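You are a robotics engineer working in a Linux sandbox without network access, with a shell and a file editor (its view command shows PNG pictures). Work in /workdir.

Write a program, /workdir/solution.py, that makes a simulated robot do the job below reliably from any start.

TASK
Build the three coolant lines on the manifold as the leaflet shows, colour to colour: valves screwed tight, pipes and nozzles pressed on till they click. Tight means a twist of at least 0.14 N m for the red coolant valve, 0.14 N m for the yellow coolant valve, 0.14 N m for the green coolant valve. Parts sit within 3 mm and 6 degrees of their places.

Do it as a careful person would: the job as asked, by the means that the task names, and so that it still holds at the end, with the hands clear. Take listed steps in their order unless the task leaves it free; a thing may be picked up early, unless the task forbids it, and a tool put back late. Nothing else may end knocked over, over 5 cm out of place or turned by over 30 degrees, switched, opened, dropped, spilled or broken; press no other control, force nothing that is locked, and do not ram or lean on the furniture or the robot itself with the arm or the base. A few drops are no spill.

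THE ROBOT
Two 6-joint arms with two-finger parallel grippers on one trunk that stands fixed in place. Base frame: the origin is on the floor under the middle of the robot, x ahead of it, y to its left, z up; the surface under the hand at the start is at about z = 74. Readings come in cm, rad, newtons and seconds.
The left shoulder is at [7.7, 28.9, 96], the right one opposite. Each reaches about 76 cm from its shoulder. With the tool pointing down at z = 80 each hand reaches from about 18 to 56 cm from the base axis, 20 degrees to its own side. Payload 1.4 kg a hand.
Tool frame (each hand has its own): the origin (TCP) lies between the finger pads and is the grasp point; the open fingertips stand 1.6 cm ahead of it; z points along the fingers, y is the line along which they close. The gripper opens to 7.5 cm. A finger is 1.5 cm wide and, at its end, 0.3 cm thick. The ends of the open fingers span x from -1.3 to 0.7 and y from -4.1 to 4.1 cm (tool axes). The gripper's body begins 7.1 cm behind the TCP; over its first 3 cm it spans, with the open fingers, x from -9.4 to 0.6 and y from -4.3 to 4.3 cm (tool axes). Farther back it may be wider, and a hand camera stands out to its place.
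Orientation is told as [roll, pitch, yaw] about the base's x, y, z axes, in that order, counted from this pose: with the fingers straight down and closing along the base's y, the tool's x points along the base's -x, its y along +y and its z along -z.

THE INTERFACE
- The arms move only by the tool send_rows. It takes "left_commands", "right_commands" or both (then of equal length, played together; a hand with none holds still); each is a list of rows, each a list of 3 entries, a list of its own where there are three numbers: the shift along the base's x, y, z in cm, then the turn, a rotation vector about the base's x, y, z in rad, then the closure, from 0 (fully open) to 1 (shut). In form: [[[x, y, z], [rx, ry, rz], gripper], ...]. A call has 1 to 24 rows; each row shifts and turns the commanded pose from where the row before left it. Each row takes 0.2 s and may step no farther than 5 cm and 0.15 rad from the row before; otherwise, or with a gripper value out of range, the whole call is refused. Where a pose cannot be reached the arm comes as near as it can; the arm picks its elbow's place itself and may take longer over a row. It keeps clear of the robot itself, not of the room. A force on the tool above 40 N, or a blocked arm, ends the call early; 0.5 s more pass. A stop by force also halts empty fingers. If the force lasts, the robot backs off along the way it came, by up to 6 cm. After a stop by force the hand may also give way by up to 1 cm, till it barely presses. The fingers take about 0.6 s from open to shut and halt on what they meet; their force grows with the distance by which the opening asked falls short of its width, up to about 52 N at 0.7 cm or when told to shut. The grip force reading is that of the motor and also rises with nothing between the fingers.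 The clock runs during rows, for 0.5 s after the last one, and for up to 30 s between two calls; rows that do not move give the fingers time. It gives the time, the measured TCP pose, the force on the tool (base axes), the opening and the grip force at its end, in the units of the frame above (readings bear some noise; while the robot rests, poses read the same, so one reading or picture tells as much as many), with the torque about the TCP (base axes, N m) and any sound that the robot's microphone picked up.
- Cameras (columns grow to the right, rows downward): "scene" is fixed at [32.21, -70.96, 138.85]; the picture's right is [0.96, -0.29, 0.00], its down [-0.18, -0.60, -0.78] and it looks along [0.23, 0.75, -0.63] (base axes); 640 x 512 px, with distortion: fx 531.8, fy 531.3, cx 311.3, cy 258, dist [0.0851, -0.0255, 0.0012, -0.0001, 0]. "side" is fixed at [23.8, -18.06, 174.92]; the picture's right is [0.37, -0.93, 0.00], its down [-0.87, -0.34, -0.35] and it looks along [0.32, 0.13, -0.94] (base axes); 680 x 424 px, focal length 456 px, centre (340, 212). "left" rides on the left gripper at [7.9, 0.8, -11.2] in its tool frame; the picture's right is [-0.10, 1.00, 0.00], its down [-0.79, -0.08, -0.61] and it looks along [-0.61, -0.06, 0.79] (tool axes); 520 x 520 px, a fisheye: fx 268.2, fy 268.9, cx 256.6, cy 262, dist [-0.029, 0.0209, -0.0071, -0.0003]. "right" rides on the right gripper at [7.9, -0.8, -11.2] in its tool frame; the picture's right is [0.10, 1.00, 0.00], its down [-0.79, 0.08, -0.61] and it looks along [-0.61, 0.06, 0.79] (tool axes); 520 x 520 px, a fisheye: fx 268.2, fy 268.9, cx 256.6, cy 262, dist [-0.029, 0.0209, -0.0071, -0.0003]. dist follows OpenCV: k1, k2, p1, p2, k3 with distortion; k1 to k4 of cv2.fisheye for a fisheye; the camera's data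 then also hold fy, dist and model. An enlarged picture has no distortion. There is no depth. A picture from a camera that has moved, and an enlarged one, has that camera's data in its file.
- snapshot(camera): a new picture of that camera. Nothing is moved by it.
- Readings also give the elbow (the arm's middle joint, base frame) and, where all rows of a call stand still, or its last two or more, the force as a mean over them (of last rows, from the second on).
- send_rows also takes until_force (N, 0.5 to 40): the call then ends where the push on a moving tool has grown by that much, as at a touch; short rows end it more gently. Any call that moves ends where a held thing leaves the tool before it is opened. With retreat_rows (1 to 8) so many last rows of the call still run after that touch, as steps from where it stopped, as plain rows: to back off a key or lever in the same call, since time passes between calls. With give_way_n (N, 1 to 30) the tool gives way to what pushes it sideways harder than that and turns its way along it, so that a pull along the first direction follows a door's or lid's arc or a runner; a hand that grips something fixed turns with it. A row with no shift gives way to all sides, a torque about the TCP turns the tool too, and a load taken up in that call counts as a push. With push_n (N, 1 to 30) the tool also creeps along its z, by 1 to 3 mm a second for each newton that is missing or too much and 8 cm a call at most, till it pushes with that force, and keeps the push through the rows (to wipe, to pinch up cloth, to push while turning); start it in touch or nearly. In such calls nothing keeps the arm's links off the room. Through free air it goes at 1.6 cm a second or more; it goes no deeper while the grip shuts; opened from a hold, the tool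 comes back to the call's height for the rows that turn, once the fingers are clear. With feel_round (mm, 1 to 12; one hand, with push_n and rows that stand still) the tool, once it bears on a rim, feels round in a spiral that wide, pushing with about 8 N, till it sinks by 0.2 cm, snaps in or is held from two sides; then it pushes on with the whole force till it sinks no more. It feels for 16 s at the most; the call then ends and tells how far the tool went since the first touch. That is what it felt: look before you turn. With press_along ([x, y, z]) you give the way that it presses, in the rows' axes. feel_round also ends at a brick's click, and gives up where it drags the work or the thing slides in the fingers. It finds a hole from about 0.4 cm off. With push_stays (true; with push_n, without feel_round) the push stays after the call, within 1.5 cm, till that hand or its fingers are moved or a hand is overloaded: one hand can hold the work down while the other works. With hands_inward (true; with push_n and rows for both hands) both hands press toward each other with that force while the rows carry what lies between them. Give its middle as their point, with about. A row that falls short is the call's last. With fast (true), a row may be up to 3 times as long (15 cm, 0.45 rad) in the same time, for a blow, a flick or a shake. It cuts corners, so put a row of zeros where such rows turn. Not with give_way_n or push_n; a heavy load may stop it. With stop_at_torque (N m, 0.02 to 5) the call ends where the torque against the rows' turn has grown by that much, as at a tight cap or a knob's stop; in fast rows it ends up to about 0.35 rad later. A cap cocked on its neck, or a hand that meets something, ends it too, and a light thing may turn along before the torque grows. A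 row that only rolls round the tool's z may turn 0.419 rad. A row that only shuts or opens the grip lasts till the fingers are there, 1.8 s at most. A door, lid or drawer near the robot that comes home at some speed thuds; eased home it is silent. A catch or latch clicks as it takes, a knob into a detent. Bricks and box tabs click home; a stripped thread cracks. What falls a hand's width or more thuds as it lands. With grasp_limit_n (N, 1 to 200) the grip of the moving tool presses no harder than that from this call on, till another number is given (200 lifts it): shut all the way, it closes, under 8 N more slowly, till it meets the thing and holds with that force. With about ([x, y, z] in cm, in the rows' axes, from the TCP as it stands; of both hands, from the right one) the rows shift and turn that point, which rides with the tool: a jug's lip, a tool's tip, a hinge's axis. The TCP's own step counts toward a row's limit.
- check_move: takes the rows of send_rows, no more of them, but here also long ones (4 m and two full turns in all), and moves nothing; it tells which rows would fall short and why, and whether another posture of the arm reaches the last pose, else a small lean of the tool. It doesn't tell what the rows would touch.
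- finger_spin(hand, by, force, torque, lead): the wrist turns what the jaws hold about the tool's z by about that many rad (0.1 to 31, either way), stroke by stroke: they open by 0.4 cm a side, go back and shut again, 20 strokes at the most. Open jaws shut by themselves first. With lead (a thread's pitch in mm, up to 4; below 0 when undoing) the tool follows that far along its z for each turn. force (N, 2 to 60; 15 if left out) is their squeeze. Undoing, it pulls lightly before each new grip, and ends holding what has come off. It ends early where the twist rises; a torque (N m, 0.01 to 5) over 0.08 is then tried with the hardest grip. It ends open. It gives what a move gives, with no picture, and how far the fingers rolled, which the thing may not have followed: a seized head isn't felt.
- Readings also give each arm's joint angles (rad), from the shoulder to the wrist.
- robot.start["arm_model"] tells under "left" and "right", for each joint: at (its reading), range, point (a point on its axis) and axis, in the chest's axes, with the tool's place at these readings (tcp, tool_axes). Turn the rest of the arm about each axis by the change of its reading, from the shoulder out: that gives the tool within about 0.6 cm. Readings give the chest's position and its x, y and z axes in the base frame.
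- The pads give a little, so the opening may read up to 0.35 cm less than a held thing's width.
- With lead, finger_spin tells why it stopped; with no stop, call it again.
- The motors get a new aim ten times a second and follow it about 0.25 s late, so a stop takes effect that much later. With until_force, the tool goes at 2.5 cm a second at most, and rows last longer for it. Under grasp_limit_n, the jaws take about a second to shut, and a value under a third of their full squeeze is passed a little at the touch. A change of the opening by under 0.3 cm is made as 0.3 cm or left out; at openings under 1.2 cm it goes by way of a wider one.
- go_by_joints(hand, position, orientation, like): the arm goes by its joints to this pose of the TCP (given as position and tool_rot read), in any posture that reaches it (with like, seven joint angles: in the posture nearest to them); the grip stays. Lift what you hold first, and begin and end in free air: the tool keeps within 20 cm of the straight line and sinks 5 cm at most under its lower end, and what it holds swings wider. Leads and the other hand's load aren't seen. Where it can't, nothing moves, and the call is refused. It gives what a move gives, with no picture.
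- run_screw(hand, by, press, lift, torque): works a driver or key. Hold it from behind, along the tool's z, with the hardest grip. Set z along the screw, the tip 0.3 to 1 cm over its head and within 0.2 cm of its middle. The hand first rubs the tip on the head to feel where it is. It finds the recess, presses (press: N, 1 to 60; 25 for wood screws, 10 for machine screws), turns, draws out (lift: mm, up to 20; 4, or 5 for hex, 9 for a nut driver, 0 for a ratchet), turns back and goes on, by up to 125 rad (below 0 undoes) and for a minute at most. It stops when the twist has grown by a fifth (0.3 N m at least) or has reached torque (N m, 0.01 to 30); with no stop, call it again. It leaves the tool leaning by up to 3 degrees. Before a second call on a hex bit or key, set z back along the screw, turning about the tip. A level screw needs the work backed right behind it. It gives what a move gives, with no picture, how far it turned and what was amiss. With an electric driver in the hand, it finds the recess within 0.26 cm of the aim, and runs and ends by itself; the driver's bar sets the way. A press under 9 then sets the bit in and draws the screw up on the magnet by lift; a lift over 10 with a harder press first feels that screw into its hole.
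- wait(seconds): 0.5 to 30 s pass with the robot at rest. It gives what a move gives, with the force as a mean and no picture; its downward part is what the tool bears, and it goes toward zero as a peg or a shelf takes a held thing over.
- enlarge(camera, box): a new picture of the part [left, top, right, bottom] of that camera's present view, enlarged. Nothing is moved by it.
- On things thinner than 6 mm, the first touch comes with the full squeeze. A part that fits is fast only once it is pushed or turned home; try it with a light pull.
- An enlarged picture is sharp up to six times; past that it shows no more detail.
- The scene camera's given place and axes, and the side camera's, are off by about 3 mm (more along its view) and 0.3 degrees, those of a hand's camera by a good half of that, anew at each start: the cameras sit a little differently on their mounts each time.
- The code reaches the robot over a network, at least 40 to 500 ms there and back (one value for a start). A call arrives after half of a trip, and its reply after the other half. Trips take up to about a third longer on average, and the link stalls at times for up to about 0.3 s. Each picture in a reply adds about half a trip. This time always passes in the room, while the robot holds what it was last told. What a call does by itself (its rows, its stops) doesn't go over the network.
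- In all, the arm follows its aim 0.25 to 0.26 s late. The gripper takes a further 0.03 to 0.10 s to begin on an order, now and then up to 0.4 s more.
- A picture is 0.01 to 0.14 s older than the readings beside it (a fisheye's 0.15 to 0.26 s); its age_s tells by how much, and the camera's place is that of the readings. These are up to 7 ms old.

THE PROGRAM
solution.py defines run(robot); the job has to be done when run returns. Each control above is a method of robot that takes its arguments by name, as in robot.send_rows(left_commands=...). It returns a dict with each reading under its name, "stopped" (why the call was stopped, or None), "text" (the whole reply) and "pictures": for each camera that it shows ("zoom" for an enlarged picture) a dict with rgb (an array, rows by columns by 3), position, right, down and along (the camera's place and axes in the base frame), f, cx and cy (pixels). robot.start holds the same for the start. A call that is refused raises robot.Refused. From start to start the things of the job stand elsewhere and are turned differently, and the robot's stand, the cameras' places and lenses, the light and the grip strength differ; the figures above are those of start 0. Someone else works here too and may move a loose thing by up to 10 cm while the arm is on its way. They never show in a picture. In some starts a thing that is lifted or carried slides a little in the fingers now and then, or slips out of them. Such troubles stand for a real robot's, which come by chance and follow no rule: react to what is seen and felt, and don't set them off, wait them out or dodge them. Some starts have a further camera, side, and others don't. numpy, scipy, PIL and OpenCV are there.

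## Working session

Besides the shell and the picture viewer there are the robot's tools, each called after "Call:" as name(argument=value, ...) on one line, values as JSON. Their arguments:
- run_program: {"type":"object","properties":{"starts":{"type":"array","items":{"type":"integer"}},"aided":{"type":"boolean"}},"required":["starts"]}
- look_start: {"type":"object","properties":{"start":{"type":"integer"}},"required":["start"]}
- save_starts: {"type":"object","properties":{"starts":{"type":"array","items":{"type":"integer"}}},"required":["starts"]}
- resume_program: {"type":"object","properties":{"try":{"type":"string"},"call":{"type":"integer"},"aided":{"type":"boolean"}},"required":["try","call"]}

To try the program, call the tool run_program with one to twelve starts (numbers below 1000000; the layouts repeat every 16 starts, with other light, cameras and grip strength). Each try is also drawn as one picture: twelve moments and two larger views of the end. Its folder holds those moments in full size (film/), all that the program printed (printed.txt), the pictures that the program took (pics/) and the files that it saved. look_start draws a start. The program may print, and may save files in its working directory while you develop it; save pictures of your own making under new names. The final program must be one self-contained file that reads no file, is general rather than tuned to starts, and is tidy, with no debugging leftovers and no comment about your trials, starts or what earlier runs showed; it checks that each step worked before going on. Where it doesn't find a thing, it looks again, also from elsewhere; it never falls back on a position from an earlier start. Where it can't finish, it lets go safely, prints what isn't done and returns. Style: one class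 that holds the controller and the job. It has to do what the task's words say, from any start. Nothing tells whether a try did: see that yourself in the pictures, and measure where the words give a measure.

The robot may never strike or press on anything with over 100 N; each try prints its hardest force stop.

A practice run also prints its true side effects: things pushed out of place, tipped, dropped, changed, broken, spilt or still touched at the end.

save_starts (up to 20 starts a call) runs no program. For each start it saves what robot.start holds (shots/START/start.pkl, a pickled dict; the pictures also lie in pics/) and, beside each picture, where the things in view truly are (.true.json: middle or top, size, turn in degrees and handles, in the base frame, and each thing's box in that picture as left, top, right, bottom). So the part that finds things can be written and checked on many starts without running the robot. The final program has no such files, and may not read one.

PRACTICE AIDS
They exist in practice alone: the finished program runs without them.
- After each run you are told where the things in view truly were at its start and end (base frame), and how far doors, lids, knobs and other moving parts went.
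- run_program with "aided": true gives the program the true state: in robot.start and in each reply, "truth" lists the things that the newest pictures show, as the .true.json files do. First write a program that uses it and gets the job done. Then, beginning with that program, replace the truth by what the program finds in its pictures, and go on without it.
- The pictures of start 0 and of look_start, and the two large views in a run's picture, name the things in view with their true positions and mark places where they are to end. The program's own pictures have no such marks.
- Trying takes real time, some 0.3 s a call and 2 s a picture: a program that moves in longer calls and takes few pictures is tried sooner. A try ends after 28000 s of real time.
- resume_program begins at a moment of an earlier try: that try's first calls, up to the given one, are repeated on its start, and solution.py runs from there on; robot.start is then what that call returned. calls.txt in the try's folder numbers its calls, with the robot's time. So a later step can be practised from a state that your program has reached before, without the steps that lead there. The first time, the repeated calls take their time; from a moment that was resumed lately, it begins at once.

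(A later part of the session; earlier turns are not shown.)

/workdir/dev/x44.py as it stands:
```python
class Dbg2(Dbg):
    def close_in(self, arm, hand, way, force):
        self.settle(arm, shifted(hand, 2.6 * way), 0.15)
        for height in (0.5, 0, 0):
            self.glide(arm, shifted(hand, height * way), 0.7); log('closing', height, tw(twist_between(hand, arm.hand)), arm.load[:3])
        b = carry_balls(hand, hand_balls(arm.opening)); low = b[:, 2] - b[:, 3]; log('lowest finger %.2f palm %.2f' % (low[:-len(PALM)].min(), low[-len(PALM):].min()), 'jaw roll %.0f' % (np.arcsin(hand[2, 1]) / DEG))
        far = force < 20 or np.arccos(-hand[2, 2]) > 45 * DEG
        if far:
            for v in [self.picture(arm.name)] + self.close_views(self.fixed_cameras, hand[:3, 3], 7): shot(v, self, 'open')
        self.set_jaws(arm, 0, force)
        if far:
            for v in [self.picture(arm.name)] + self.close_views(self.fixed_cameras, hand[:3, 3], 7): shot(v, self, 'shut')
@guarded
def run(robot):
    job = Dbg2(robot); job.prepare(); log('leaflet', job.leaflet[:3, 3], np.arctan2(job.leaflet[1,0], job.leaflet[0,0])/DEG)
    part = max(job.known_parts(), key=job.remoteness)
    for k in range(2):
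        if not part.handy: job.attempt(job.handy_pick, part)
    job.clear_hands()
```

```bash
cd /workdir/dev; cat src/g_job.py
```

```text
    # ------------------------------------------------------------ planning

    def part(self, colour, kind):
        return next(part for part in self.parts if (part.colour, part.kind) == (colour, kind))

    def support(self, part):
        """The part that this one is pressed on; None for a valve."""
        return self.part(part.colour, KINDS[KINDS.index(part.kind) - 1]) if part.kind != 'valve' else None

    def due(self, part):
        """Whether what the part goes on is ready for it."""
        return not part.mounted and (part.kind == 'valve' or self.support(part).mounted)

    def seat(self, part):
        """Where the part's foot belongs."""
        below = self.support(part)
        if below is None:
            return PORTS[part.colour] - THREAD_LENGTH * Z
        if not below.mounted:
            return self.seat(below) + (below.shape.length - SOCKET_DEPTH) * Z
        return carry(below.frame, (below.shape.length - SOCKET_DEPTH) * Z)

    @contextmanager
    def foreseeing(self, part):
        """Counts the parts that come before this one as standing in their places already."""
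        turn_of = list(SHAPES).index((part.colour, part.kind))
        self.foreseen = [placed(other, pose(place=self.seat(other)))
                         for other in self.parts[:turn_of] if not other.mounted]
        try:
            yield
        finally:
            self.foreseen = []

    def posture_costs(self, arm, hands, openings, *skipped):
        """For each pose of the hand, a cost that grows as joints near their limits, the arm nears
        things or the leaflet blocks its camera; infinite where it can't be."""
        costs = np.full(len(hands), np.inf)
        near = leeway(solve_joints(arm.root, hands)) > -0.15
        if near.any():
            joints = joints_for(arm, hands[near])
            free = leeway(joints)
            balls = self.arm_balls(arm, joints, np.broadcast_to(openings, len(hands))[near], hands[near])
            gaps = self.room(arm, balls, *skipped)
            costs[near] = np.where((free > 0.03) & (gaps > 0.15),
                                   5 * np.maximum(0.3 - free, 0) + 6 * np.maximum(0.55 - gaps, 0)
                                   + 0.5 * np.maximum(1.2 - gaps, 0), np.inf)
            sightlines = carry(hands[near], np.linspace(arm.mount[:3, 3], 3 * Z, 8))
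            costs[near] += 3 * (leaflet_distance(self.leaflet, sightlines).min(1) < 0)
        return costs

    def mounting_poses(self, arm, part, grip, width):
        """The part's seated poses, turned clockwise all round, and their costs with this grip. A
        pose costs more where there is no room to either side of it, or for the command to push."""
        seats = pose(spin(Z, np.arange(0, -360, -10) * DEG), self.seat(part))
        hands = seats @ grip
        joints = solve_joints(arm.root, hands)
        costs = np.maximum(*(self.posture_costs(arm, shifted(hands, rise * Z), width + 1.5, part) for rise in (0, 3.5)))
        costs += 0.25 * sum(np.minimum(np.roll(costs, steps), 2) for steps in (1, -1, -2))
        if part.kind != 'valve':
            pushing = joints + lead_for(chain(arm.root, joints), -PUSHES[1] * Z, seats[:, :3, 3])
            balls = carry_balls(chain(arm.base, pushing).tool, hand_balls(width))
            gaps = np.min([gap_to_box(balls, *box) for box in ROBOT_BOXES], 0)
            costs += np.clip(1.5 - gaps, 0, 3) + np.clip(-8 * leeway(pushing), 0, 2)
        return seats, costs + 0.8 * np.abs(joints[:, 5])

    def mounting_costs(self, part):
        """For each arm, the stations and slants of the grips that it can mount the part with, and
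        what they cost more than the best. An arm that has just failed at it costs more."""
        costs = {name: {} for name in self.arms}
        stations, slants = map(enumerate, MOUNTING_GRIPS[part.kind])
        for (name, arm), (i, station), (j, slant) in product(self.arms.items(), stations, slants):
            cost = self.mounting_poses(arm, part, grip_across(station, slant * DEG, 0.5, 0.0), 2.8)[1].min()
            if cost < np.inf:
                costs[name][station, slant] = cost + 0.25 * (i + j) + (name == part.tried_by)
        least = min((cost for each in costs.values() for cost in each.values()), default=0)
        return {name: {key: cost - least for key, cost in each.items()} for name, each in costs.items()}

    def plan_pick(self, arm, part, grips, near=None):
        """The best way for the arm to take the part with one of these grips, if there is any; given
        a pose of the hand, grips near it are preferred."""
        hands, plans = part.frame @ grips.poses, []
        ways = -hands[:, :3, 2] if part.frame[2, 2] > 0.8 else np.tile(Z, (len(hands), 1))
        detours = 0 if near is None else length((hands - near).reshape(-1, 16) * np.tile([1, 1, 1, 0.2], 4))
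        for spare, extra in ((1.8, 0), (0.9, 0.8)):
            openings = np.minimum(grips.widths + spare, FULL_OPENING)
            costs = grips.costs + extra + detours + self.posture_costs(arm, hands, openings)
            plans += [Record(arm=arm, hand=hands[i], way=ways[i], opening=openings[i], width=grips.widths[i],
                             doubt=grips.doubts[i], cost=costs[i]) for i in np.argsort(costs)[:40] if costs[i] < np.inf]
        for plan in sorted(plans, key=lambda plan: plan.cost):
            approach = shifted(plan.hand, np.outer((1, 2, 3.5, 5.5), plan.way))
            if (self.posture_costs(arm, approach, plan.opening).max() < np.inf
                    and self.posture_costs(arm, plan.hand[None], plan.width, part)[0] < np.inf):
                return plan
        return None

    def best_pick(self, part, grips_for, arms):
        """The best plan of any of these arms. It keeps the function that gives an arm's grips."""
        plan = cheapest(self.plan_pick(arm, part, grips_for(arm)) for arm in arms)
        if plan:
            plan.grips_for = grips_for
        return plan

    def plan_mounting_pick(self, part):
        with self.foreseeing(part):
            costs = self.mounting_costs(part)
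            return self.best_pick(part, lambda arm: mounting_grips(part, costs[arm.name]),
                                  [arm for name, arm in self.arms.items() if costs[name]])

    def plan_moving_pick(self, part):
        return self.best_pick(part, lambda arm: moving_grips(part), self.arms.values())

    def drawing_ways(self, arm, part, stroke):
        """Level directions, and what the part gains in room and nearness if drawn this far in each."""
        ways = circle(1, 0, 24)
        shifts = ways[:, None] * np.linspace(0, stroke, stroke + 1)[:, None]
        trails = carry_balls(shifted(part.frame, shifts), part_balls(part))
        gaps = self.room(arm, trails, part, floor=False)
        far = np.maximum(length(trails[..., :2].mean(2) - arm.root[:2, 3]), 58)
        return ways, np.where(gaps.min(1) > np.minimum(gaps[:, 0], 0.3) - 0.15,
                              gaps[:, -1] - gaps[:, 0] + 2 * (far[:, 0] - far[:, -1]), 0)

    def dragging_grips(self, arm, part):
        """Pinches that are drawn at random, then twice more near the best so far."""
        bounds = np.array([[-0.9, 0, -0.85, 0.6, 0.4, -0.1], [0.9, 1.15, 0.85, part.shape.length - 0.6, 1.15, 0.4]])
        grips, choices = pinches(part, arm, self.random.uniform(*bounds, (80000, 6)))
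        for spread in (0.06, 0.03):
            costs = grips.costs + self.posture_costs(arm, part.frame @ grips.poses, grips.widths + 1.3)
            best = choices[np.argsort(costs)[:min(100, np.isfinite(costs).sum())]]
            near = self.random.normal(best, spread * np.ptp(bounds, axis=0), (30, *best.shape))
            grips, choices = pinches(part, arm, np.vstack([best, *np.clip(near, *bounds)]))
        return grips

    def plan_drag(self, part):
        return self.best_pick(part, lambda arm: self.dragging_grips(arm, part),
                              [arm for arm in self.arms.values() if self.drawing_ways(arm, part, 4)[1].max() > 1])

    def plan_shift(self, part, plan):
        """The hand's pose after the most useful shift over the table that it can make with the pinched
        part. It may straighten up on the way, so that the wrist clears what lies behind it."""
        goals, merits = [plan.hand], [-np.inf]
        for stroke, bend in product((2, 4, 6, 9), np.outer((0, 2.5 * DEG), np.cross(Z, plan.hand[:3, 2]))):
            for way, gain in zip(*self.drawing_ways(plan.arm, part, stroke)):
                if gain > 0:
                    hands = moved(plan.hand, np.outer(np.arange(1, stroke + 1), np.r_[way, bend]))
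                    path = np.vstack([shifted(hands, 0.3 * Z), shifted(hands[-1:], 5 * Z)])
                    costs = self.posture_costs(plan.arm, path, plan.opening, part)
                    goals.append(hands[-1])
                    merits.append(gain - costs[-2] - 0.3 * costs.max() - 10 * length(bend))
        return goals[np.argmax(merits)]

    def plan_rake(self, arm, part, pipe=None):
        """The best way to draw the part to more room or within reach, with the shut fingers or with
        a pipe that has this pose in the hand. The part is taken to yield square to the touch. Fingers
        that only lie on it stop before their tips pass its top, where they would shoot it away."""
        (compass, gains), centre = self.drawing_ways(arm, part, 4), middle(part)
        if gains.max() < 0.5:
            return None
        prong, tip, spare = (part_balls_at(pipe), pipe.frame[:3, 3], 0.6) if pipe else (hand_balls(0), FINGERTIP, 0)
        ways, opening = compass[self.random.choice(np.argsort(-gains)[:7], 60000)], 2.4 * bool(pipe)
        lean, aside, roll, behind, beside = self.random.uniform(
            [0, -0.9, spare - 2, 0.5 + 3 * spare, -3],
            [1.35 + spare / 2, 0.9, 2 - spare, 2 + 3 * spare + part.shape.length / 2, 3], (len(ways), 5)).T
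        tips = centre - ways * behind[:, None] + np.cross(Z, ways) * beside[:, None]
        rotations = leaning(arm, part, aside, lean, roll)
        hands = pose(rotations, tips + 3 * Z - rotations @ tip)
        downward = rotations[:, 2] @ unit(tip) < -spare
        kept = np.flatnonzero(downward & (leeway(solve_joints(arm.root, shifted(hands, -1.5 * Z))) > 0))[:3000]
        if not len(kept):
            return None
        hands, ways = hands[kept], ways[kept]
        for _ in range(6):
            balls = carry_balls(hands, prong)
            hands[:, 2, 3] -= np.minimum(gap_to_part(balls, part) - spare,
                                         np.min(balls[..., 2] - balls[..., 3], 1) - 0.3 + spare / 2)
        balls = carry_balls(shifted(hands, (1.5 + spare) * ways), prong)
        depths = balls[..., 3] - part_distance(part, balls[..., :3].reshape(-1, 3)).reshape(len(balls), -1)
        bites, touch = depths.max(1), balls[np.arange(len(balls)), depths.argmax(1), :3]
        yields = np.argmin([part_distance(part, touch - bites[:, None] * ways + 0.3 * way) for way in compass], 0)
        overhangs = carry(hands, tip) - centre
        strokes = np.clip(-1.6 * np.sum(overhangs * ways, 1) + 5 * (overhangs[:, 2] < 0.4), 0.5, 5)
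        costs = (self.posture_costs(arm, hands, opening, part) + 1.2 * np.abs(np.cross(touch - centre, ways)[:, 2])
                 - (1 + 0.5 * gains[yields]) * strokes * np.sqrt(np.clip(bites, 0, 0.8)))
        for i in np.argsort(costs)[:60]:
            path = shifted(hands[i], np.array([0 * Z, 2 * ways[i], 4 * ways[i], 2 * Z, 5 * Z]))
            if (costs[i] < np.inf and bites[i] > 0.15 and self.posture_costs(arm, path, opening, part).max() < np.inf
                    and self.room(arm, carry_balls(path, prong), part, floor=False).min() > 0.15):
                return Record(arm=arm, hand=hands[i], way=ways[i], stroke=strokes[i], cost=costs[i])
        return None

    def best_rake(self, part):
        return cheapest(self.plan_rake(arm, part) for arm in self.arms.values())

    def plan_hook(self, part):
        """The best pick of a loose pipe by its top, for raking the part with its foot."""
        plans = []
        for pipe, arm in product(self.known_parts(part), self.arms.values()):
            if pipe.kind == 'pipe' and not pipe.mounted:
                costs = {(pipe.shape.length - 1.85, slant): slant / 30 for slant in (45, 55, 65, 75)}
                plan = self.best_pick(pipe, lambda arm, pipe=pipe, costs=costs: mounting_grips(pipe, costs), [arm])
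                rake = plan and self.plan_rake(arm, part, placed(pipe, inverse(plan.hand) @ pipe.frame))
                if rake:
                    plan.pipe, plan.cost = pipe, plan.cost + 0.3 * rake.cost
                    plans.append(plan)
        return cheapest(plans)

    def free_places(self, arm, part):
        """Poses in which the part could lie on free table, and what each costs the arm that takes
        it from there to mount it; near the lines, its wrist would lack room."""
        radius = max(3.5, part.shape.length / 2)
        spots = np.array(list(product(range(-30, 19, 3), range(-45, 46, 3), [radius])))
        spots = spots[np.abs(length(spots[:, :2] - arm.root[:2, 3]) - 40) < 12]
        gaps = self.room(arm, np.c_[spots, spots[:, 2]][:, None], floor=False)
        spots, gaps = spots[gaps > 1.2], gaps[gaps > 1.2]
        headings = lying(part, np.arange(0, 360, 15) * DEG)
        places = centred(part, headings, spots[:, None] * [1, 1, 0] + part.shape.height * Z).reshape(-1, 4, 4)
        costs = np.full(len(places), 12.0)
        for name, each in self.mounting_costs(part).items():
            for (station, slant), cost in each.items():
                joints = solve_joints(self.arms[name].root, places @ grip_across(station, slant * DEG, 0.5, 0.0))
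                costs = np.minimum(costs, cost + 12 * np.maximum(0.45 - leeway(joints), 0) + 0.4 * np.abs(joints[:, 5]))
        crowding = 1.5 * (3 - gaps) + 0.12 * np.maximum(19 - box_distance(spots, *BAR), 0)
        return places, costs + np.repeat(crowding, len(headings))

    def plan_put_down(self, arm, height, steepening):
        """Poses of the hand that lay the held part this high over the table, best first. The hand
        is turned by this share of the way from laying the part flat to pointing straight down."""
        part, grip = arm.held, inverse(arm.grip)
        places, costs = self.free_places(arm, part)
        vertices, hands, totals = np.vstack([solid for _, solid in part.shape.solids]), [], []
        for tilt in np.arange(-45, 46, 15) * DEG:
            rolled = places @ pose(spin(Z, tilt - np.arctan2(grip[1, 2], grip[0, 2])))
            way, down = grip[:3, 2], -rolled[0, 2, :3]
            twist = np.r_[0, 0, 0, steepening * angle_between(way, down) * unit(np.cross(way, down))]
            rolled = rolled @ moved(np.eye(4), twist, part.shape.length / 2 * Z)
            lever = rolled[0, 2, 1] * (part.kind == 'valve')
            hands.append(shifted(rolled, (height - carry(rolled[0], vertices)[:, 2].min()) * Z) @ grip)
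< truncated lines 238-390 >
...       self.glide(arm, start, 0.4)
            self.follow(arm, shifted(start, np.outer(np.r_[0, 0, 0:plan.stroke:0.3], plan.way)),
                        force=-1.5 * Z * (not pipe))
            self.glide(arm, shifted(start, plan.stroke * plan.way + 5 * Z), 1.0)
            part.frame = shifted(part.frame, 0.6 * plan.stroke * plan.way)
            self.check_place(arm, part)

    def hook(self, part, plan):
        """Takes a pipe for more reach, rakes the part nearer with it and lays it down again."""
        arm = self.pick(plan.pipe, plan)
        for _ in range(5):
            rake = self.plan_rake(arm, part, placed(arm.held, arm.grip))
            if not rake or self.remoteness(part) < FAR - 4 and self.plan_moving_pick(part):
                break
            self.rake(part, rake)
        self.put_down(arm)

    # ------------------------------------------------------------ mounting

    def best_seats(self, arm):
        """The held part's best seated pose, and those that it can be turned on through from there."""
        seats, costs = self.mounting_poses(arm, arm.held, inverse(arm.grip), arm.opening)
        ensure(costs.min() < np.inf, 'it can not be mounted with this grip')
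        order = np.roll(np.arange(len(seats)), -costs.argmin())
        return seats[order[:np.argmax(costs[order] > costs.min() + 1.5)]]

    def check_grip(self, arm, seat, doubt):
        """Measures the grip anew and makes sure that the part can still be seated with it."""
        ensure(self.measure_grip(arm, doubt, self.support(arm.held)), 'it is not seen in the fingers')
        joints = joints_for(arm, seat @ inverse(arm.grip))
        ensure(leeway(joints) > 0 and self.room(arm, self.arm_balls(arm, joints), self.support(arm.held)) > -0.15
               and arm.grip[0, 3] / -arm.grip[0, 2] > 0.3, 'it has shifted in the fingers')

    def insert(self, arm, seat, mouth, rest):
        """Lowers the held part toward its seated pose, past the mouth (of the port or over the
        ball) at this height above it and down to where it comes to rest."""
        part = arm.held
        self.go_to(arm, shifted(seat, (mouth + 2.5) * Z) @ inverse(arm.grip))
        self.check_grip(arm, seat, 0.8)
        for _ in range(6):
            self.settle(arm, shifted(seat, (mouth + 1.0) * Z) @ inverse(arm.grip), 0.25)
            self.check_grip(arm, seat, 0.4)
            for _ in range(4):
                self.glide(arm, shifted(seat, (mouth + 0.5) * Z) @ inverse(arm.grip))
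                if length((part.frame - seat)[:2, 3]) < 0.1:
                    break
            self.glide(arm, shifted(seat, rest * Z) @ inverse(arm.grip), 0.3)
            self.glide(arm, shifted(seat, (rest - 0.2) * Z) @ inverse(arm.grip), 0.3)
            if (part.frame - seat)[2, 3] < mouth - 0.25:
                return
        ensure(False, 'it does not go into its place')

    def push(self, arm, force):
        """Pushes the held part down with this force for a moment."""
        lead = lead_for(chain(arm.root, arm.joints), -force * Z, arm.held.frame[:3, 3])
        self.send(arm, arm.aim + np.outer([0.3, 0.55, 0.8, 1, 1, 1, 0.5, 0, 0], lead))

    def press_on(self, arm):
        """Presses the held pipe or nozzle on its ball till it clicks."""
        part, seat, self.clicked = arm.held, self.best_seats(arm)[0], False
        self.insert(arm, seat, SOCKET_DEPTH, 0.25)
        for force in PUSHES:
            if not self.clicked:
                self.push(arm, force)
            self.glide(arm, seat @ inverse(arm.grip))
            if self.clicked:
                part.frame, part.mounted, grip = seat, True, arm.grip
                depth = grip[2, 3] - grip[0, 3] * grip[2, 2] / grip[0, 2]
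                hand = arm.hand @ pose(place=(depth - 0.9) * Z)
                self.let_go(arm, -5 * hand[:3, 2])
                return self.set_upright(arm, part, hand)
            self.check_grip(arm, seat, 0.6)
        ensure(False, 'it did not click')

    def look_at_lean(self, arm, part, ball):
        """Measures how the pressed part stands on its ball. Tells whether it is upright."""
        support, upright = self.support(part), part.frame
        views = [self.picture(arm.name)] + self.close_views([arm.name] + self.fixed_cameras, middle(part), 8)
        self.measure(arm, views, [part, support],
                     [freedom([part], spread_of(0.03, [5 * DEG, 5 * DEG, 1e-4]), ball),
                      freedom([support], spread_of(0.02, 0.3 * DEG), support.frame[:3, 3])], 0.7)
        if part.share < 0.3:
            part.frame = upright
        return angle_between(part.frame[:3, 2], Z) < min(3 * DEG, 0.35 / part.shape.length)

    def set_upright(self, arm, part, hand):
        """Looks at the pressed part from behind this pose of the hand. As long as it leans, it is
        gripped there and swivelled on its ball."""
        opening, ball = arm.opening, self.seat(part) + BALL_CENTRE * Z
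        for tries in range(5):
            if self.look_at_lean(arm, part, ball):
                return
            ensure(tries < 4, 'it leans on its ball')
            self.close_in(arm, hand, -hand[:3, 2], FULL_GRIP)
            axis, across = part.frame[:3, 2], arm.hand[:3, 1]
            hand = moved(arm.hand, np.r_[0, 0, 0, np.cross(axis - across * (axis @ across), Z)], ball)
            for _ in range(2):
                self.glide(arm, hand, 0.4)
            part.frame = pose(place=self.seat(part))
            self.set_jaws(arm, opening)
            self.glide(arm, shifted(arm.hand, -5 * hand[:3, 2]), 1.0)

    def inspect(self, nozzle):
        """Makes sure that the nozzle still stands upright after the work beside it."""
        grip = grip_across(0.9, 80 * DEG, 0.9, 0.0)
        ways = [(*self.mounting_poses(arm, nozzle, grip, 2.4), arm) for arm in self.arms.values()]
        seats, costs, arm = min(ways, key=lambda way: way[1].min())
        ensure(costs.min() < np.inf, 'no hand has room to reach it')
        hand = seats[costs.argmin()] @ grip
        self.take_turn(arm)
        self.set_jaws(arm, 4.2)
        self.go_to(arm, shifted(hand, -5 * hand[:3, 2]))
        self.set_upright(arm, nozzle, hand)
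        nozzle.inspected = True

    def start_thread(self, arm):
        """Sets the held valve into its port and gives it a first turn."""
        valve, seats = arm.held, self.best_seats(arm)
        self.insert(arm, seats[0], THREAD_LENGTH, THREAD_LEFT)
        self.follow(arm, shifted(seats, THREAD_LEFT * Z) @ inverse(arm.grip), force=-5 * Z)
        self.glide(arm, shifted(seats[-1], THREAD_LEFT * Z) @ inverse(arm.grip))
        valve.frame = shifted(seats[-1], THREAD_LEFT * Z)
        self.let_go(arm, 5 * Z)
        valve.in_port = True

    def look_at_valve(self, arm, valve):
        """Measures how deep the valve is in its port and where its lever points."""
        views = self.close_views([arm.name] + self.fixed_cameras, middle(valve), 7)
        find_lever(views, valve)
        spread = spread_of([1e-3, 1e-3, 0.15], [1e-4, 1e-4, 5 * DEG])
        self.measure(arm, views, [valve], [freedom([valve], spread, valve.frame[:3, 3])], 0.4)

    def plan_sweep(self, arm, valve):
        """Poses of the hand round the valve's body, along the longest clockwise turn that it can make."""
        seats, sweeps = pose(spin(Z, np.arange(0, -360, -5) * DEG), self.seat(valve)), []
        for lean in (30, 20, 40, 10, 50, 0):
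            hands = seats @ grip_across(3.6, lean * DEG, 0.3, 0.0)
            sweeps.append(hands[longest_run(self.posture_costs(arm, hands, SWEEP_OPENING, valve) < 0.8)])
        return max(sweeps, key=len)

    def tighten(self, valve):
        """Screws the valve in, stroke by stroke, till it withstands the full twist."""
        ways = [(self.plan_sweep(arm, valve), arm) for arm in self.arms.values()]
        sweep, arm = max(ways, key=lambda way: len(way[0]))
        ensure(len(sweep) > 20, 'no hand has room to turn it')
        self.take_turn(arm)
        self.set_jaws(arm, SWEEP_OPENING)
        self.go_to(arm, shifted(sweep[0], 5 * Z))
        self.look_at_valve(arm, valve)
        if valve.share < 0.4:
            valve.frame, valve.in_port = None, False
        ensure(valve.in_port, 'it does not stand in its port')
        proofs = 0
        for _ in range(24):
            hands = shifted(sweep, valve.frame[:3, 3] - self.seat(valve))
            proofs = proofs + 1 if self.stroke(arm, valve, hands) else 0
            now = np.argmax(hands[:, :3, 1] @ arm.hand[:3, 1])
            self.follow(arm, hands[np.linspace(now, 0, now // 2 + 2).astype(int)], free=True)
            self.look_at_valve(arm, valve)
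            if proofs and valve.frame[2, 3] - self.seat(valve)[2] < 0.12 * proofs:
                valve.mounted = True
                return self.glide(arm, shifted(arm.hand, 5 * Z))
            ensure(proofs < 2, 'it is stuck above its seat')
        ensure(False, 'it does not get tight')

    def stroke(self, arm, valve, hands):
        """Grips the valve clear of its lever, turns it through the rest of these poses of the hand
        and lets go. Tells whether it is tight."""
        lever_sides = np.abs(hands[:-5, :3, 1] @ valve.frame[:3, 1])
        first = np.argmax(lever_sides <= max(np.sin(25 * DEG), lever_sides.min()))
        self.follow(arm, hands[np.linspace(0, first, first // 2 + 2).astype(int)])
        self.settle(arm, hands[first], 0.2)
        self.set_jaws(arm, 0)
        ensure(1.2 < arm.opening < 3.6, 'the fingers missed it')
        held = inverse(arm.hand) @ valve.frame
        stopped = not self.follow(arm, hands[first + 1:], stop_at_torque=TWIST)
        valve.frame = valve.frame @ pose(spin(Z, twist_between(valve.frame, arm.hand @ held)[5]))
        tight = stopped and self.withstands_twist(arm, valve)
        self.set_jaws(arm, SWEEP_OPENING)
        return tight

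    def withstands_twist(self, arm, valve):
        """Twists the gripped valve on a little at a time. Tells whether it took the full twist."""
        start, axis, twist = arm.hand, valve.frame[:3, 3], 0
        for angle in np.arange(3, 16, 3) * DEG:
            self.follow(arm, [moved(start, np.r_[0, 0, 0, -angle * Z], axis)])
            self.send(arm, [arm.aim] * 3)
            twist = arm.load[5] + np.cross(arm.hand[:3, 3] - axis, arm.load[:3])[2] / 100
            if twist > TWIST:
                break
        self.send(arm, [arm.motors])
        return twist > TWIST

    # ------------------------------------------------------------ the whole job

    def remoteness(self, part):
        if part.frame is None:
            return np.inf
        return min(length(middle(part) - arm.root[:3, 3]) for arm in self.arms.values())

    def ways_to_move(self, part):
        """Gives steps that may free the part, each with the thing to move and its plan, if any: a pick
        of it or of a neighbour, then a drag or a rake with less and less margin from the leaflet. After
        misses, the ways are taken in turn."""
        plan = self.plan_moving_pick(part)
        if plan and plan.cost < (9, 4, np.inf)[part.misses % 3]:
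            yield self.pick, part, plan
        for other in self.known_parts(part):
            if not (other.mounted or other.in_port) and gap_to_part(part_balls_at(part), other) < 2:
                yield self.pick, other, self.plan_moving_pick(other)
        steps = [(self.drag, self.plan_drag), (self.rake, self.best_rake)][::1 if part.moves % 3 else -1]
        steps.insert(0 if self.remoteness(part) > FAR else 2, (self.hook, self.plan_hook))
        for leniency in (0, 0.4, 0.8):
            self.leniency = leniency
            for step, planner in steps + [(self.pick, self.plan_moving_pick)]:
                yield step, part, planner(part)
        ensure(False, 'no hand can get at it')

    def relocate(self, part):
        """Moves the part to a handier place, or a neighbour out of its way."""
        part.moves += 1
        try:
            step, thing, plan = next(way for way in self.ways_to_move(part) if way[2])
            step(thing, plan)
        finally:
            self.leniency = 0
        if thing.holder:
            self.put_down(plan.arm)

    def handy_pick(self, part):
        """Finds the part and moves it till it can be taken for mounting. Gives the plan for that."""
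        for _ in range(7):
            self.search_table()
            ensure(part.frame is not None or self.survey([part]), 'it was not found')
            plan = None if part.in_port else self.plan_mounting_pick(part)
            if part.in_port or plan and plan.cost < 2.6 + part.moves - part.misses % 2:
                part.handy = True
                return plan
            self.relocate(part)
        ensure(False, 'it could not be laid handily')

    def mount(self, part):
        plan = None if part.in_port else self.handy_pick(part)
        if plan:
            arm = self.pick(part, plan)
            part.tried_by = arm.name
            (self.start_thread if part.kind == 'valve' else self.press_on)(arm)
        if part.in_port:
            self.tighten(part)

    def clear_hands(self):
        """Lays down what a hand still holds, lets go of what is fast and parks both arms."""
        for arm in self.arms.values():
            for _ in range(3):
                with suppress(RuntimeError):
                    if arm.held:
                        self.glide(arm, shifted(arm.hand, 3 * Z))
                        self.put_down(arm)
            if arm.closure == 1 and arm.opening > 0.5 and not arm.held:
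                self.set_jaws(arm, SWEEP_OPENING)
        for arm in self.arms.values():
            self.park(arm)

    def attempt(self, step, part):
        """Takes a step with the part. After trouble, it tells of it and clears the hands."""
        try:
            step(part)
        except Exception as trouble:
            print(f'The {part.colour} {part.kind}: {trouble}.')
            part.misses += 1
            self.clear_hands()

    def build(self):
        try:
            self.prepare()
            for part in sorted(self.parts, key=self.remoteness) * 3:
                if not part.handy:
                    self.attempt(self.handy_pick, part)
            for kind in KINDS:
                for part in self.parts * 9:
                    if part.kind == kind and self.due(part):
                        self.attempt(self.mount, part)
            for part in self.parts[::-1] * 3:
                if part.kind == 'nozzle' and part.mounted and not part.inspected:
                    self.attempt(self.inspect, part)
            self.clear_hands()
        except Exception as trouble:
            print(f'Stopped: {trouble}.')
        for part in self.parts:
            if not part.mounted:
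                print(f'Not done: the {part.colour} {part.kind} is not mounted.')
            elif part.kind == 'nozzle' and not part.inspected:
                print(f'Not done: the {part.colour} nozzle was not seen to stand upright.')
```

```bash
cd /workdir/dev; cat dbg.py; for d in ../runs/072_*; do echo == $d; grep -E 'HOOK|hooked|RAKE|raked|rake plan|PICK|DRAG|PUT|TROUBLE|STOP|grip' $d/log.txt | cut -c1-170 | head -20; done
```

```text
import pickle, time, traceback, os
np.set_printoptions(precision=2, suppress=True, linewidth=200)
LOG = open('log.txt', 'w')
NOW = [0]
MAX_TROUBLES = [99]
def log(*a):
    print('%6.1f' % NOW[0], *a, file=LOG, flush=True)
SHOT = [0]
def shot(view, job, tag, bodies=None):
    im = np.ascontiguousarray(np.uint8(view.image[:, :, ::-1]))
    edge = cv2.dilate(view.hidden, np.ones((3, 3))) > view.hidden
    im[edge] = (255, 0, 255)
    parts = job.known_parts()
    for P, _, _ in outlines_in(view, [FIXED] + parts, parts):
        if len(P):
            for u in project(view, P): cv2.circle(im, tuple(int(x) for x in np.rint(u)), 0, (255, 255, 0), -1)
    SHOT[0] += 1
    cv2.imwrite('v%04d_%03d_%s_%s.jpg' % (NOW[0], SHOT[0], view.camera, tag), im, [1, 88])
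def tw(t): return np.r_[t[:3], t[3:] / DEG]
def pp(part):
    if part.frame is None: return '%s %s ?' % (part.colour, part.kind)
    u = part.frame[:3, 2]
    return '%s %s %s head %.0f slope %.0f sc %.2f' % (part.colour, part.kind, middle(part), np.arctan2(u[1], u[0]) / DEG, np.arcsin(np.clip(u[2], -1, 1)) / DEG, part.score)
class Spy:
    def __init__(s, robot): s.r = robot; s.start = robot.start; s.Refused = robot.Refused; s.n = 0
    def __getattr__(s, k):
        f = getattr(s.r, k)
        def g(**kw):
            r = f(**kw); s.n += 1
            NOW[0] = r.get('time_s', NOW[0])
            extra = [l for l in r['text'].split('\n') if l and not l.startswith(('left_', 'right_', 'time_s', 'chest', 'right joints', 'left joints', 'stops so far'))]
            if k not in ('snapshot', 'enlarge') and (r.get('stopped') or extra): log('  call', s.n, k, 'STOP' if r.get('stopped') else '', r.get('stopped') or '', extra)
            return r
        return g
class Dbg(CoolantLines):
    def measure(self, arm, views, *a, **k):
        before = arm.hand; r = super().measure(arm, views, *a, **k)
        log('measure', arm.name, [v.camera for v in views], r[0], 'fix', FIXED.found, round(FIXED.share, 2), 'own %.2f' % views[0].share, 'hand', tw(twist_between(before, r[1])), [(b.colour, b.kind, b.found, round(b.share, 2)) for b in (a[0] if a else k.get('bodies', ()))])
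        for v in views: shot(v, self, 'm')
        return r
    def recognise(self, views, point, wanted):
        colour = wanted[0].colour; t = time.process_time(); old = [p.frame for p in self.parts]; r = super().recognise(views, point, wanted)
        log('recognise', [v.camera for v in views], colour, [p.kind for p in wanted], point, [pp(p) for p, o in zip(self.parts, old) if p.frame is not o], '%.1fs' % (time.process_time() - t))
        for view in views: shot(view, self, colour)
        return r
    def search_upright(self, *a):
        old = [p.frame for p in self.parts]; super().search_upright(*a)
        new = [pp(p) for p, o in zip(self.parts, old) if p.frame is not o]
        if new: log('upright', new)
    def pick(self, part, plan):
        log('PICK', pp(part), 'len', self.leniency, pl(plan, part)); r = super().pick(part, plan); log('picked', r.opening); return r
    def plan_pick(self, arm, part, grips, near=None):
        r = super().plan_pick(arm, part, grips, near)
        if near is not None: log('replan', pl(r, part))
        return r
    def put_down(self, arm):
        part = arm.held; super().put_down(arm); log('PUT', pp(part))
    def drag(self, part, plan):
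        log('DRAG', pp(part), 'len', self.leniency, pl(plan, part)); super().drag(part, plan); log('dragged', pp(part))
    def rake(self, part, plan):
        log('RAKE', pp(part), 'len', self.leniency); super().rake(part, plan); log('raked', pp(part))
    def hook(self, part, plan):
        log('HOOK', pp(part), 'with', pp(plan.pipe)); super().hook(part, plan); log('hooked', pp(part))
    def plan_rake(self, a, p, pipe=None):
        q = super().plan_rake(a, p, pipe)
        if q: log('rake plan', a.name, pipe and (pipe.colour, 'tilt %.0f' % (np.arccos((q.hand @ pipe.frame)[2, 2]) / DEG)), 'cost %.1f stroke %.2f' % (q.cost, q.stroke), 'way', q.way[:2], 'tip', carry(q.hand, pipe.frame[:3, 3] if pipe else FINGERTIP) - middle(p) * [1, 1, 0], 'lean %.0f' % (np.arccos(-q.hand[2, 2]) / DEG), np.rint(joints_for(a, q.hand) / DEG))
        return q
    def insert(self, arm, seat, *a):
        part = arm.held; log('INSERT', part.colour, part.kind, arm.name, 'lever %.0f' % (np.arctan2(seat[1, 1], seat[0, 1]) / DEG), np.rint(joints_for(arm, seat @ inverse(arm.grip)) / DEG))
        self.seat_now = seat; super().insert(arm, seat, *a); log('inserted', (part.frame - seat)[:3, 3], arm.load)
    def glide(self, arm, goal, step=1.5, **k):
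        r = super().glide(arm, goal, step, **k)
        if step == 0.3 and arm.held: log('down', (arm.held.frame - self.seat_now)[:3, 3], arm.load[:3])
        return r
    def push(self, arm, force):
        super().push(arm, force); log('push', force, self.clicked, arm.held.frame[:3, 3] - self.seat(arm.held))
    def look_at_valve(self, arm, valve):
        before = valve.frame; super().look_at_valve(arm, valve)
        log('valve', valve.colour, 'up %.2f' % (valve.frame[2, 3] - self.seat(valve)[2]), 'lever %.0f' % (np.arctan2(valve.frame[1, 1], valve.frame[0, 1]) / DEG), 'off %.0f' % (twist_between(before, valve.frame)[5] / DEG), 'share %.2f' % valve.share)
    def look_at_lean(self, arm, part, ball):
        r = super().look_at_lean(arm, part, ball); log('LEAN', part.colour, part.kind, r, part.frame[:2, 2] / DEG, 'share %.2f' % part.share, 'support', self.support(part).frame[:2, 2] / DEG); return r
    def withstands_twist(self, arm, valve):
        r = super().withstands_twist(arm, valve); log('twist', r, arm.opening); return r
    def attempt(self, step, part):
        self.steps = getattr(self, 'steps', 0) + 1
        if step.__name__ == 'mount' or not hasattr(self, 'saved_at') or self.robot.n > self.saved_at + 12: self.save('%02d' % self.steps); self.saved_at = self.robot.n
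        log('STEP', self.steps, step.__name__, pp(part), 'cpu %.0f' % time.process_time())
        def logged(part):
            try: step(part)
            except Exception as e:
                log('TROUBLE', part.colour, part.kind, repr(e) if isinstance(e, RuntimeError) else traceback.format_exc()); raise
        super().attempt(logged, part)
        if sum(p.misses for p in self.parts) >= MAX_TROUBLES[0]: raise RuntimeError('too many troubles')
    def check_place(self, arm, part):
        r = super().check_place(arm, part); log('check_place', r, pp(part)); return r
    def settle(self, arm, goal, *a, **k):
        n = self.robot.n
        try: super().settle(arm, goal, *a, **k)
        finally: log('settle', self.robot.n - n, tw(twist_between(arm.hand, goal)))
    def set_jaws(self, arm, opening, *a):
        super().set_jaws(arm, opening, *a)
        if opening == 0: log('shut', arm.opening)
    def measure_grip(self, arm, *a, **k):
        r = super().measure_grip(arm, *a, **k); g = arm.grip
        log('grip', r, 'open', arm.opening, 'foot', g[:3, 3], 'slant %.1f skew %.1f' % (np.arctan2(-g[0, 2], -g[2, 2]) / DEG, np.arcsin(g[1, 2]) / DEG), 'foot at', arm.held.frame[:3, 3], 'tilt', arm.held.frame[:2, 2] / DEG); return r
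    def route(self, arm, goal):
        t = time.process_time(); r = super().route(arm, goal)
        if r is None or time.process_time() - t > 1: log('route', arm.name, r is not None and len(r), '%.1fs' % (time.process_time() - t), self.arm_room(arm, np.array([arm.joints, goal])))
        return r
    def save(self, tag):
        d = {k: v for k, v in vars(self).items() if k != 'robot'}
        d['lenses'] = {k: Record(**{**vars(v), 'image': None}) for k, v in self.lenses.items()}
        d['parts'] = self.parts; shapes = [p.shape for p in self.parts]
        for p in self.parts: p.shape = None
        pickle.dump(d, open('state_%s.pkl' % tag, 'wb')); log('SAVED', tag, 'at call', self.robot.n)
        for p, s in zip(self.parts, shapes): p.shape = s
    @classmethod
    def load(cls, robot, path):
        self = cls.__new__(cls); vars(self).update(pickle.load(open(path, 'rb'))); self.robot = robot
        for p in self.parts: p.shape = SHAPES[p.colour, p.kind]; p.tried_by = getattr(p, 'tried_by', None); p.inspected = getattr(p, 'inspected', False)
        for a in self.arms.values(): a.adrift = True
        self.moving = True; self.leniency = 0
        for v in self.lenses.values(): v.leaflet = None
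        return self
def guarded(f):
    def run(robot):
        try: f(Spy(robot))
        except Exception: log(traceback.format_exc()); print(traceback.format_exc()[-150:])
    return run
def pl(plan, part):
    if not plan: return None
    g = inverse(plan.hand) @ part.frame
    return '%s cost %.1f open %.1f w %.1f foot %s slant %.0f lean %.0f q %s' % (plan.arm.name, plan.cost, plan.opening, plan.width, g[:3, 3], np.arctan2(-g[0, 2], -g[2, 2]) / DEG, np.arccos(-plan.hand[2, 2]) / DEG, np.rint(joints_for(plan.arm, plan.hand) / DEG))
== ../runs/072_start12
 101.1 DRAG yellow valve [26.07 20.99  1.4 ] head -10 slope 1 sc 0.86 len 0 left cost 6.2 open 4.1 w 2.3 foot [ 0.57 -0.4   0.46] slant 147 lean 55 q [-16.  87.  27.  14.
 146.5 PICK yellow valve [18.17 22.78  1.21] head -36 slope 0 sc 0.83 len 0 left cost 3.2 open 5.0 w 3.2 foot [ 1.15 -0.44 -0.26] slant 130 lean 40 q [-10.  77.  38.  31.
 173.9 grip True open 3.33 foot [ 1.22 -0.65 -0.33] slant 129.2 skew 1.9 foot at [15.42 23.83  4.15] tilt [ 47.46 -32.1 ]
 185.1 PUT yellow valve [-24.1   17.94   1.19] head -90 slope 0 sc 0.84
== ../runs/072_start172
 129.0 DRAG yellow valve [26.09 21.    1.58] head -10 slope 1 sc 0.88 len 0 left cost 5.5 open 4.1 w 2.3 foot [0.49 0.3  0.41] slant 147 lean 56 q [-11.  85.  32.  10.   
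 191.7 PICK yellow valve [17.91 24.14  1.42] head 17 slope 1 sc 0.89 len 0 left cost 2.2 open 5.0 w 3.2 foot [ 1.15 -0.44 -0.26] slant 130 lean 41 q [-16.  76.  39.  32. 
 226.3 grip True open 3.28 foot [ 0.6  -0.33  0.24] slant 141.2 skew 0.9 foot at [15.45 23.84  4.89] tilt [53.36 18.05]
 243.2 PUT yellow valve [-24.23  18.15   1.08] head -90 slope -0 sc 0.84
== ../runs/072_start220
  97.8 DRAG yellow valve [26.09 20.98  1.58] head -10 slope 1 sc 0.89 len 0 left cost 5.3 open 4.1 w 2.3 foot [0.63 0.38 0.44] slant 147 lean 56 q [-12.  85.  30.  12.   
 129.3 TROUBLE yellow valve RuntimeError('the fingers missed it')
 135.8 DRAG yellow valve [26.92 22.88  1.47] head 42 slope -3 sc 0.88 len 0 left cost 7.5 open 5.3 w 3.5 foot [ 0.03 -1.46  0.94] slant -148 lean 60 q [-14.  84.  35.   3
 170.2 TROUBLE yellow valve RuntimeError('the fingers missed it')
== ../runs/072_start348
 114.6 DRAG yellow valve [26.11 20.95  1.66] head -10 slope 0 sc 0.89 len 0 left cost 5.2 open 4.1 w 2.3 foot [ 0.46 -0.74  0.39] slant 157 lean 59 q [-14.  82.  41.   2.
 163.4 PICK yellow valve [18.41 22.91  1.28] head -41 slope 1 sc 0.87 len 0 left cost 3.7 open 4.1 w 2.3 foot [ 0.42 -0.    0.7 ] slant 130 lean 41 q [-8. 76. 40. 32. 21.
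 195.2 grip True open 2.54 foot [ 0.55 -0.02  0.22] slant 131.4 skew -0.9 foot at [16.35 25.02  5.  ] tilt [ 42.63 -38.28]
 208.0 PUT yellow valve [-24.21  18.1    1.3 ] head -90 slope -0 sc 0.86
== ../runs/072_start349
 101.3 DRAG yellow valve [27.87 29.3   1.34] head 86 slope 0 sc 0.85 len 0 left cost 9.8 open 4.6 w 2.8 foot [ 3.7  -2.78 -0.03] slant 111 lean 60 q [ -8.  87.  32.   3. 
 124.1 TROUBLE yellow valve RuntimeError('it can not be gripped as it lies')
 133.5 DRAG yellow valve [27.68 29.41  1.3 ] head 86 slope 0 sc 0.70 len 0 left cost 9.4 open 3.7 w 2.8 foot [ 3.8  -2.75  0.05] slant 110 lean 59 q [ -7.  86.  32.   4. 
 148.8 TROUBLE yellow valve RuntimeError('it can not be gripped as it lies')
== ../runs/072_start359
 111.5 rake plan left cost -4.6 stroke 3.56 way [-0.87 -0.5 ] tip [1.11 2.53 2.16] lean 60 [  1.  83.  45. -12.   4. -93.]
 111.5 RAKE yellow valve [28.89 31.12  1.43] head -103 slope 1 sc 0.91 len 0
 142.5 raked yellow valve [30.19 30.    1.55] head -62 slope 1 sc 0.83
 142.5 TROUBLE yellow valve RuntimeError('no hand can get at it')
 163.9 TROUBLE yellow valve RuntimeError('no hand can get at it')
```

```bash
cd /workdir/dev; sed -n 236,392p src/g_job.py; ./mk.sh x44.py
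```

```text
            lever = rolled[0, 2, 1] * (part.kind == 'valve')
            hands.append(shifted(rolled, (height - carry(rolled[0], vertices)[:, 2].min()) * Z) @ grip)
            totals.append(costs + abs(tilt) + 2 * abs(lever) + 3 * (lever < -0.45))
        hands, totals = np.concatenate(hands), np.concatenate(totals)
        totals += 12 * np.maximum(0.35 - leeway(solve_joints(arm.root, hands)), 0)
        best = np.argsort(totals)[:600]
        totals = totals[best] + np.maximum(*(self.posture_costs(arm, shifted(hands[best], rise * Z), arm.opening + 1.5)
                                             for rise in (0.25, 5)))
        return hands[best[np.argsort(totals)[:np.sum(totals < np.inf)]]]

    # ------------------------------------------------------------ picking and putting down

    def go_to(self, arm, hand):
        ensure(self.travel(arm, joints_for(arm, hand)), 'the arm found no free way')

    def check_place(self, arm, part):
        """Finds the part anew from close by. Gives how far it lies from where it was expected."""
        point, others, radius = middle(part), self.known_parts(part), part.shape.length / 2 + 3.5
        expected, fixed = part.frame, self.close_views(self.fixed_cameras, point, radius)
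        self.measure(arm, [self.picture(arm.name)] + fixed, [part],
                     [freedom([part], spread_of([0.3, 0.3, 0.15], 4 * DEG), point)], 1.0)
        views = self.close_views([arm.name], point, radius) + fixed
        for view in views:
            self.weigh_for(view, part.colour, others)
        trial = max((fitted(views, part, frame, others) for frame in (expected, part.frame)),
                    key=lambda trial: trial.score)
        part.frame, part.score = None, 0.55
        if trial.score < 0.68 and trial.share < 0.7:
            self.recognise(views, point, [part])
            self.search_upright([arm.name] + self.fixed_cameras, [(part, expected[:3, 3])] * int(expected[2, 2] > 0.9))
        taken = any(other.colour == part.colour and gap_to_part(part_balls_at(trial), other) < -1
                    for other in self.known_parts(part))
        if not taken and (trial.score > part.score - 0.05 or part.frame is None and trial.share > 0.6):
            part.frame, part.score = trial.frame, trial.score
        ensure(part.frame is not None, 'it is no longer where it was seen')
        return middle(part) - point

    def close_in(self, arm, hand, way, force):
        """Brings the open hand to this pose, from this side, and shuts it."""
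        self.settle(arm, shifted(hand, 2.6 * way), 0.15)
        for height in (0.5, 0, 0):
            self.glide(arm, shifted(hand, height * way), 0.7)
        self.set_jaws(arm, 0, force)

    def grasp(self, part, plan, force):
        """Shuts the fingers on the part. The plan is made anew after each look; gives the last."""
        arm, grips_for = plan.arm, plan.grips_for
        self.take_turn(arm)
        self.set_jaws(arm, plan.opening)
        self.go_to(arm, shifted(plan.hand, 5.5 * plan.way))
        for height in (5.5, 3.0):
            self.glide(arm, shifted(plan.hand, height * plan.way), free=True)
            ensure(length(self.check_place(arm, part)) < 3, 'it has been moved')
            plan = self.plan_pick(arm, part, grips_for(arm), plan.hand)
            ensure(plan, 'it can not be gripped as it lies')
            twist = twist_between(arm.hand, shifted(plan.hand, height * plan.way))
            if length(twist[3:]) > 0.3 or length(twist[:3]) > 2:
                self.go_to(arm, shifted(plan.hand, 5.5 * plan.way))
        self.set_jaws(arm, plan.opening)
        self.close_in(arm, plan.hand, plan.way, force)
        if not 0.4 < arm.opening < plan.width + plan.doubt + 1.1:
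            self.set_jaws(arm, plan.opening)
            self.glide(arm, shifted(arm.hand, 5.5 * plan.way))
            ensure(False, 'the fingers missed it')
        return plan

    def pick(self, part, plan):
        """Takes the part and lifts it. Gives the arm."""
        arm, plan = plan.arm, self.grasp(part, plan, FULL_GRIP)
        arm.held, part.holder, arm.grip = part, arm.name, inverse(plan.hand) @ part.frame
        self.glide(arm, shifted(arm.hand, 4 * Z), 1.0)
        self.measure_grip(arm, 1.0)
        return arm

    def measure_grip(self, arm, doubt, support=None):
        """Measures how the part lies in the fingers, with this much (cm) doubt; if it isn't found
        so, it is sought as far as it may have slid. Tells whether it was seen well enough."""
        part, results = arm.held, [(0.28, False, arm.grip)]
        point = middle(part) if part.kind != 'pipe' else carry(part.frame, 3 * Z)
        for sought in (False, True):
            views = [self.picture(arm.name)] + self.close_views([arm.name] + self.fixed_cameras, point, 7)
            if sought:
                frames, doubt = arm.hand @ SLIDES @ arm.grip, 1
                scores = -0.03 * length((SLIDES - np.eye(4)).reshape(-1, 16))
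                for view in views[:1] + [view for view in views if view.camera != arm.name]:
                    view = shrunk(view, min(1, 10 / pixels_per_cm(view, point)))
                    self.weigh_for(view, part.colour, self.known_parts(part))
                    scores += [likeness(view, placed(part, frame))[0] for frame in frames]
                part.frame = frames[scores.argmax()]
            axes = block_diag(arm.hand[:3, :3], arm.hand[:3, :3])
            spread = axes @ spread_of(doubt * np.array([0.35, 0.2, 0.35]), doubt * np.array([4, 8, 4]) * DEG) @ axes.T
            freedoms = [freedom([part], spread, arm.hand[:3, 3])]
            if support is not None:
                freedoms.append(freedom([support], spread_of(0.02, 0.3 * DEG), support.frame[:3, 3]))
            self.measure(arm, views, [part] + [support] * bool(support), freedoms, 0.3 + 0.4 * doubt)
            results.append((part.share, True, arm.grip))
            if part.share > 0.48:
                break
        _, seen, arm.grip = max(results, key=lambda result: result[0])
        part.frame = arm.hand @ arm.grip
        return seen

    def let_go(self, arm, way):
        """Opens the fingers and draws the hand back this way."""
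        part, arm.held, part.holder = arm.held, None, None
        self.set_jaws(arm, arm.opening + 1.6)
        self.glide(arm, shifted(arm.hand, way), 1.0)

    def put_down(self, arm):
        """Lays the held part where it can best be taken for mounting."""
        for height, steepening in ((0.1, 0), (1.2, 0), (0.3, 0.25), (1.2, 0.5), (1.2, 1), (3, 1)):
            hands, costs = self.plan_put_down(arm, height, steepening)[:160:20], []
            for hand in hands:
                plan = self.plan_mounting_pick(placed(arm.held, shifted(hand, (0.1 - height) * Z) @ arm.grip))
                costs.append(plan.cost if plan else 9)
                if costs[-1] < 2:
                    break
            for hand in hands[np.argsort(costs, kind='stable')]:
                if self.travel(arm, joints_for(arm, shifted(hand, 4 * Z))):
                    part = arm.held
                    self.glide(arm, shifted(hand, 0.7 * Z), 0.7, free=True)
                    self.glide(arm, hand, 0.7)
                    self.let_go(arm, 5 * Z)
                    part.frame = None if steepening else shifted(part.frame, (0.1 - height) * Z)
                    return
        ensure(False, 'no place was found to lay it')

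    def drag(self, part, plan):
        """Pinches the part and draws it over the table."""
        plan = self.grasp(part, plan, LIGHT_GRIP)
        arm, goal = plan.arm, self.plan_shift(part, plan)
        self.glide(arm, shifted(goal, 0.3 * Z), 0.4)
        self.glide(arm, shifted(goal, 0.1 * Z))
        self.set_jaws(arm, plan.opening)
        self.glide(arm, shifted(goal, 5 * Z), 1.0)
        part.frame = shifted(part.frame, (goal - plan.hand)[:3, 3])
        self.check_place(arm, part)

    def rake(self, part, plan):
        """Draws the part a few cm over the table with the shut fingertips or the pipe that they hold."""
        arm, pipe, slide = plan.arm, plan.arm.held, 0
        if not pipe:
            self.take_turn(arm)
            self.set_jaws(arm, 0)
        self.go_to(arm, shifted(plan.hand, 5 * Z))
        self.glide(arm, shifted(plan.hand, 3 * Z), free=True)
        if pipe:
            grip = arm.grip
            ensure(self.measure_grip(arm, 0.8), 'the pipe to rake it with is not seen in the fingers')
            slide = plan.hand[:3, :3] @ (arm.grip - grip)[:3, 3]
        shift = self.check_place(arm, part) - slide
        if length(shift) < 1:
            start = shifted(plan.hand, shift)
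            self.settle(arm, shifted(start, 1.2 * Z), 0.2)
            self.glide(arm, start, 0.4)
            self.follow(arm, shifted(start, np.outer(np.r_[0, 0, 0:plan.stroke:0.3], plan.way)),
                        force=-1.5 * Z * (not pipe))
```

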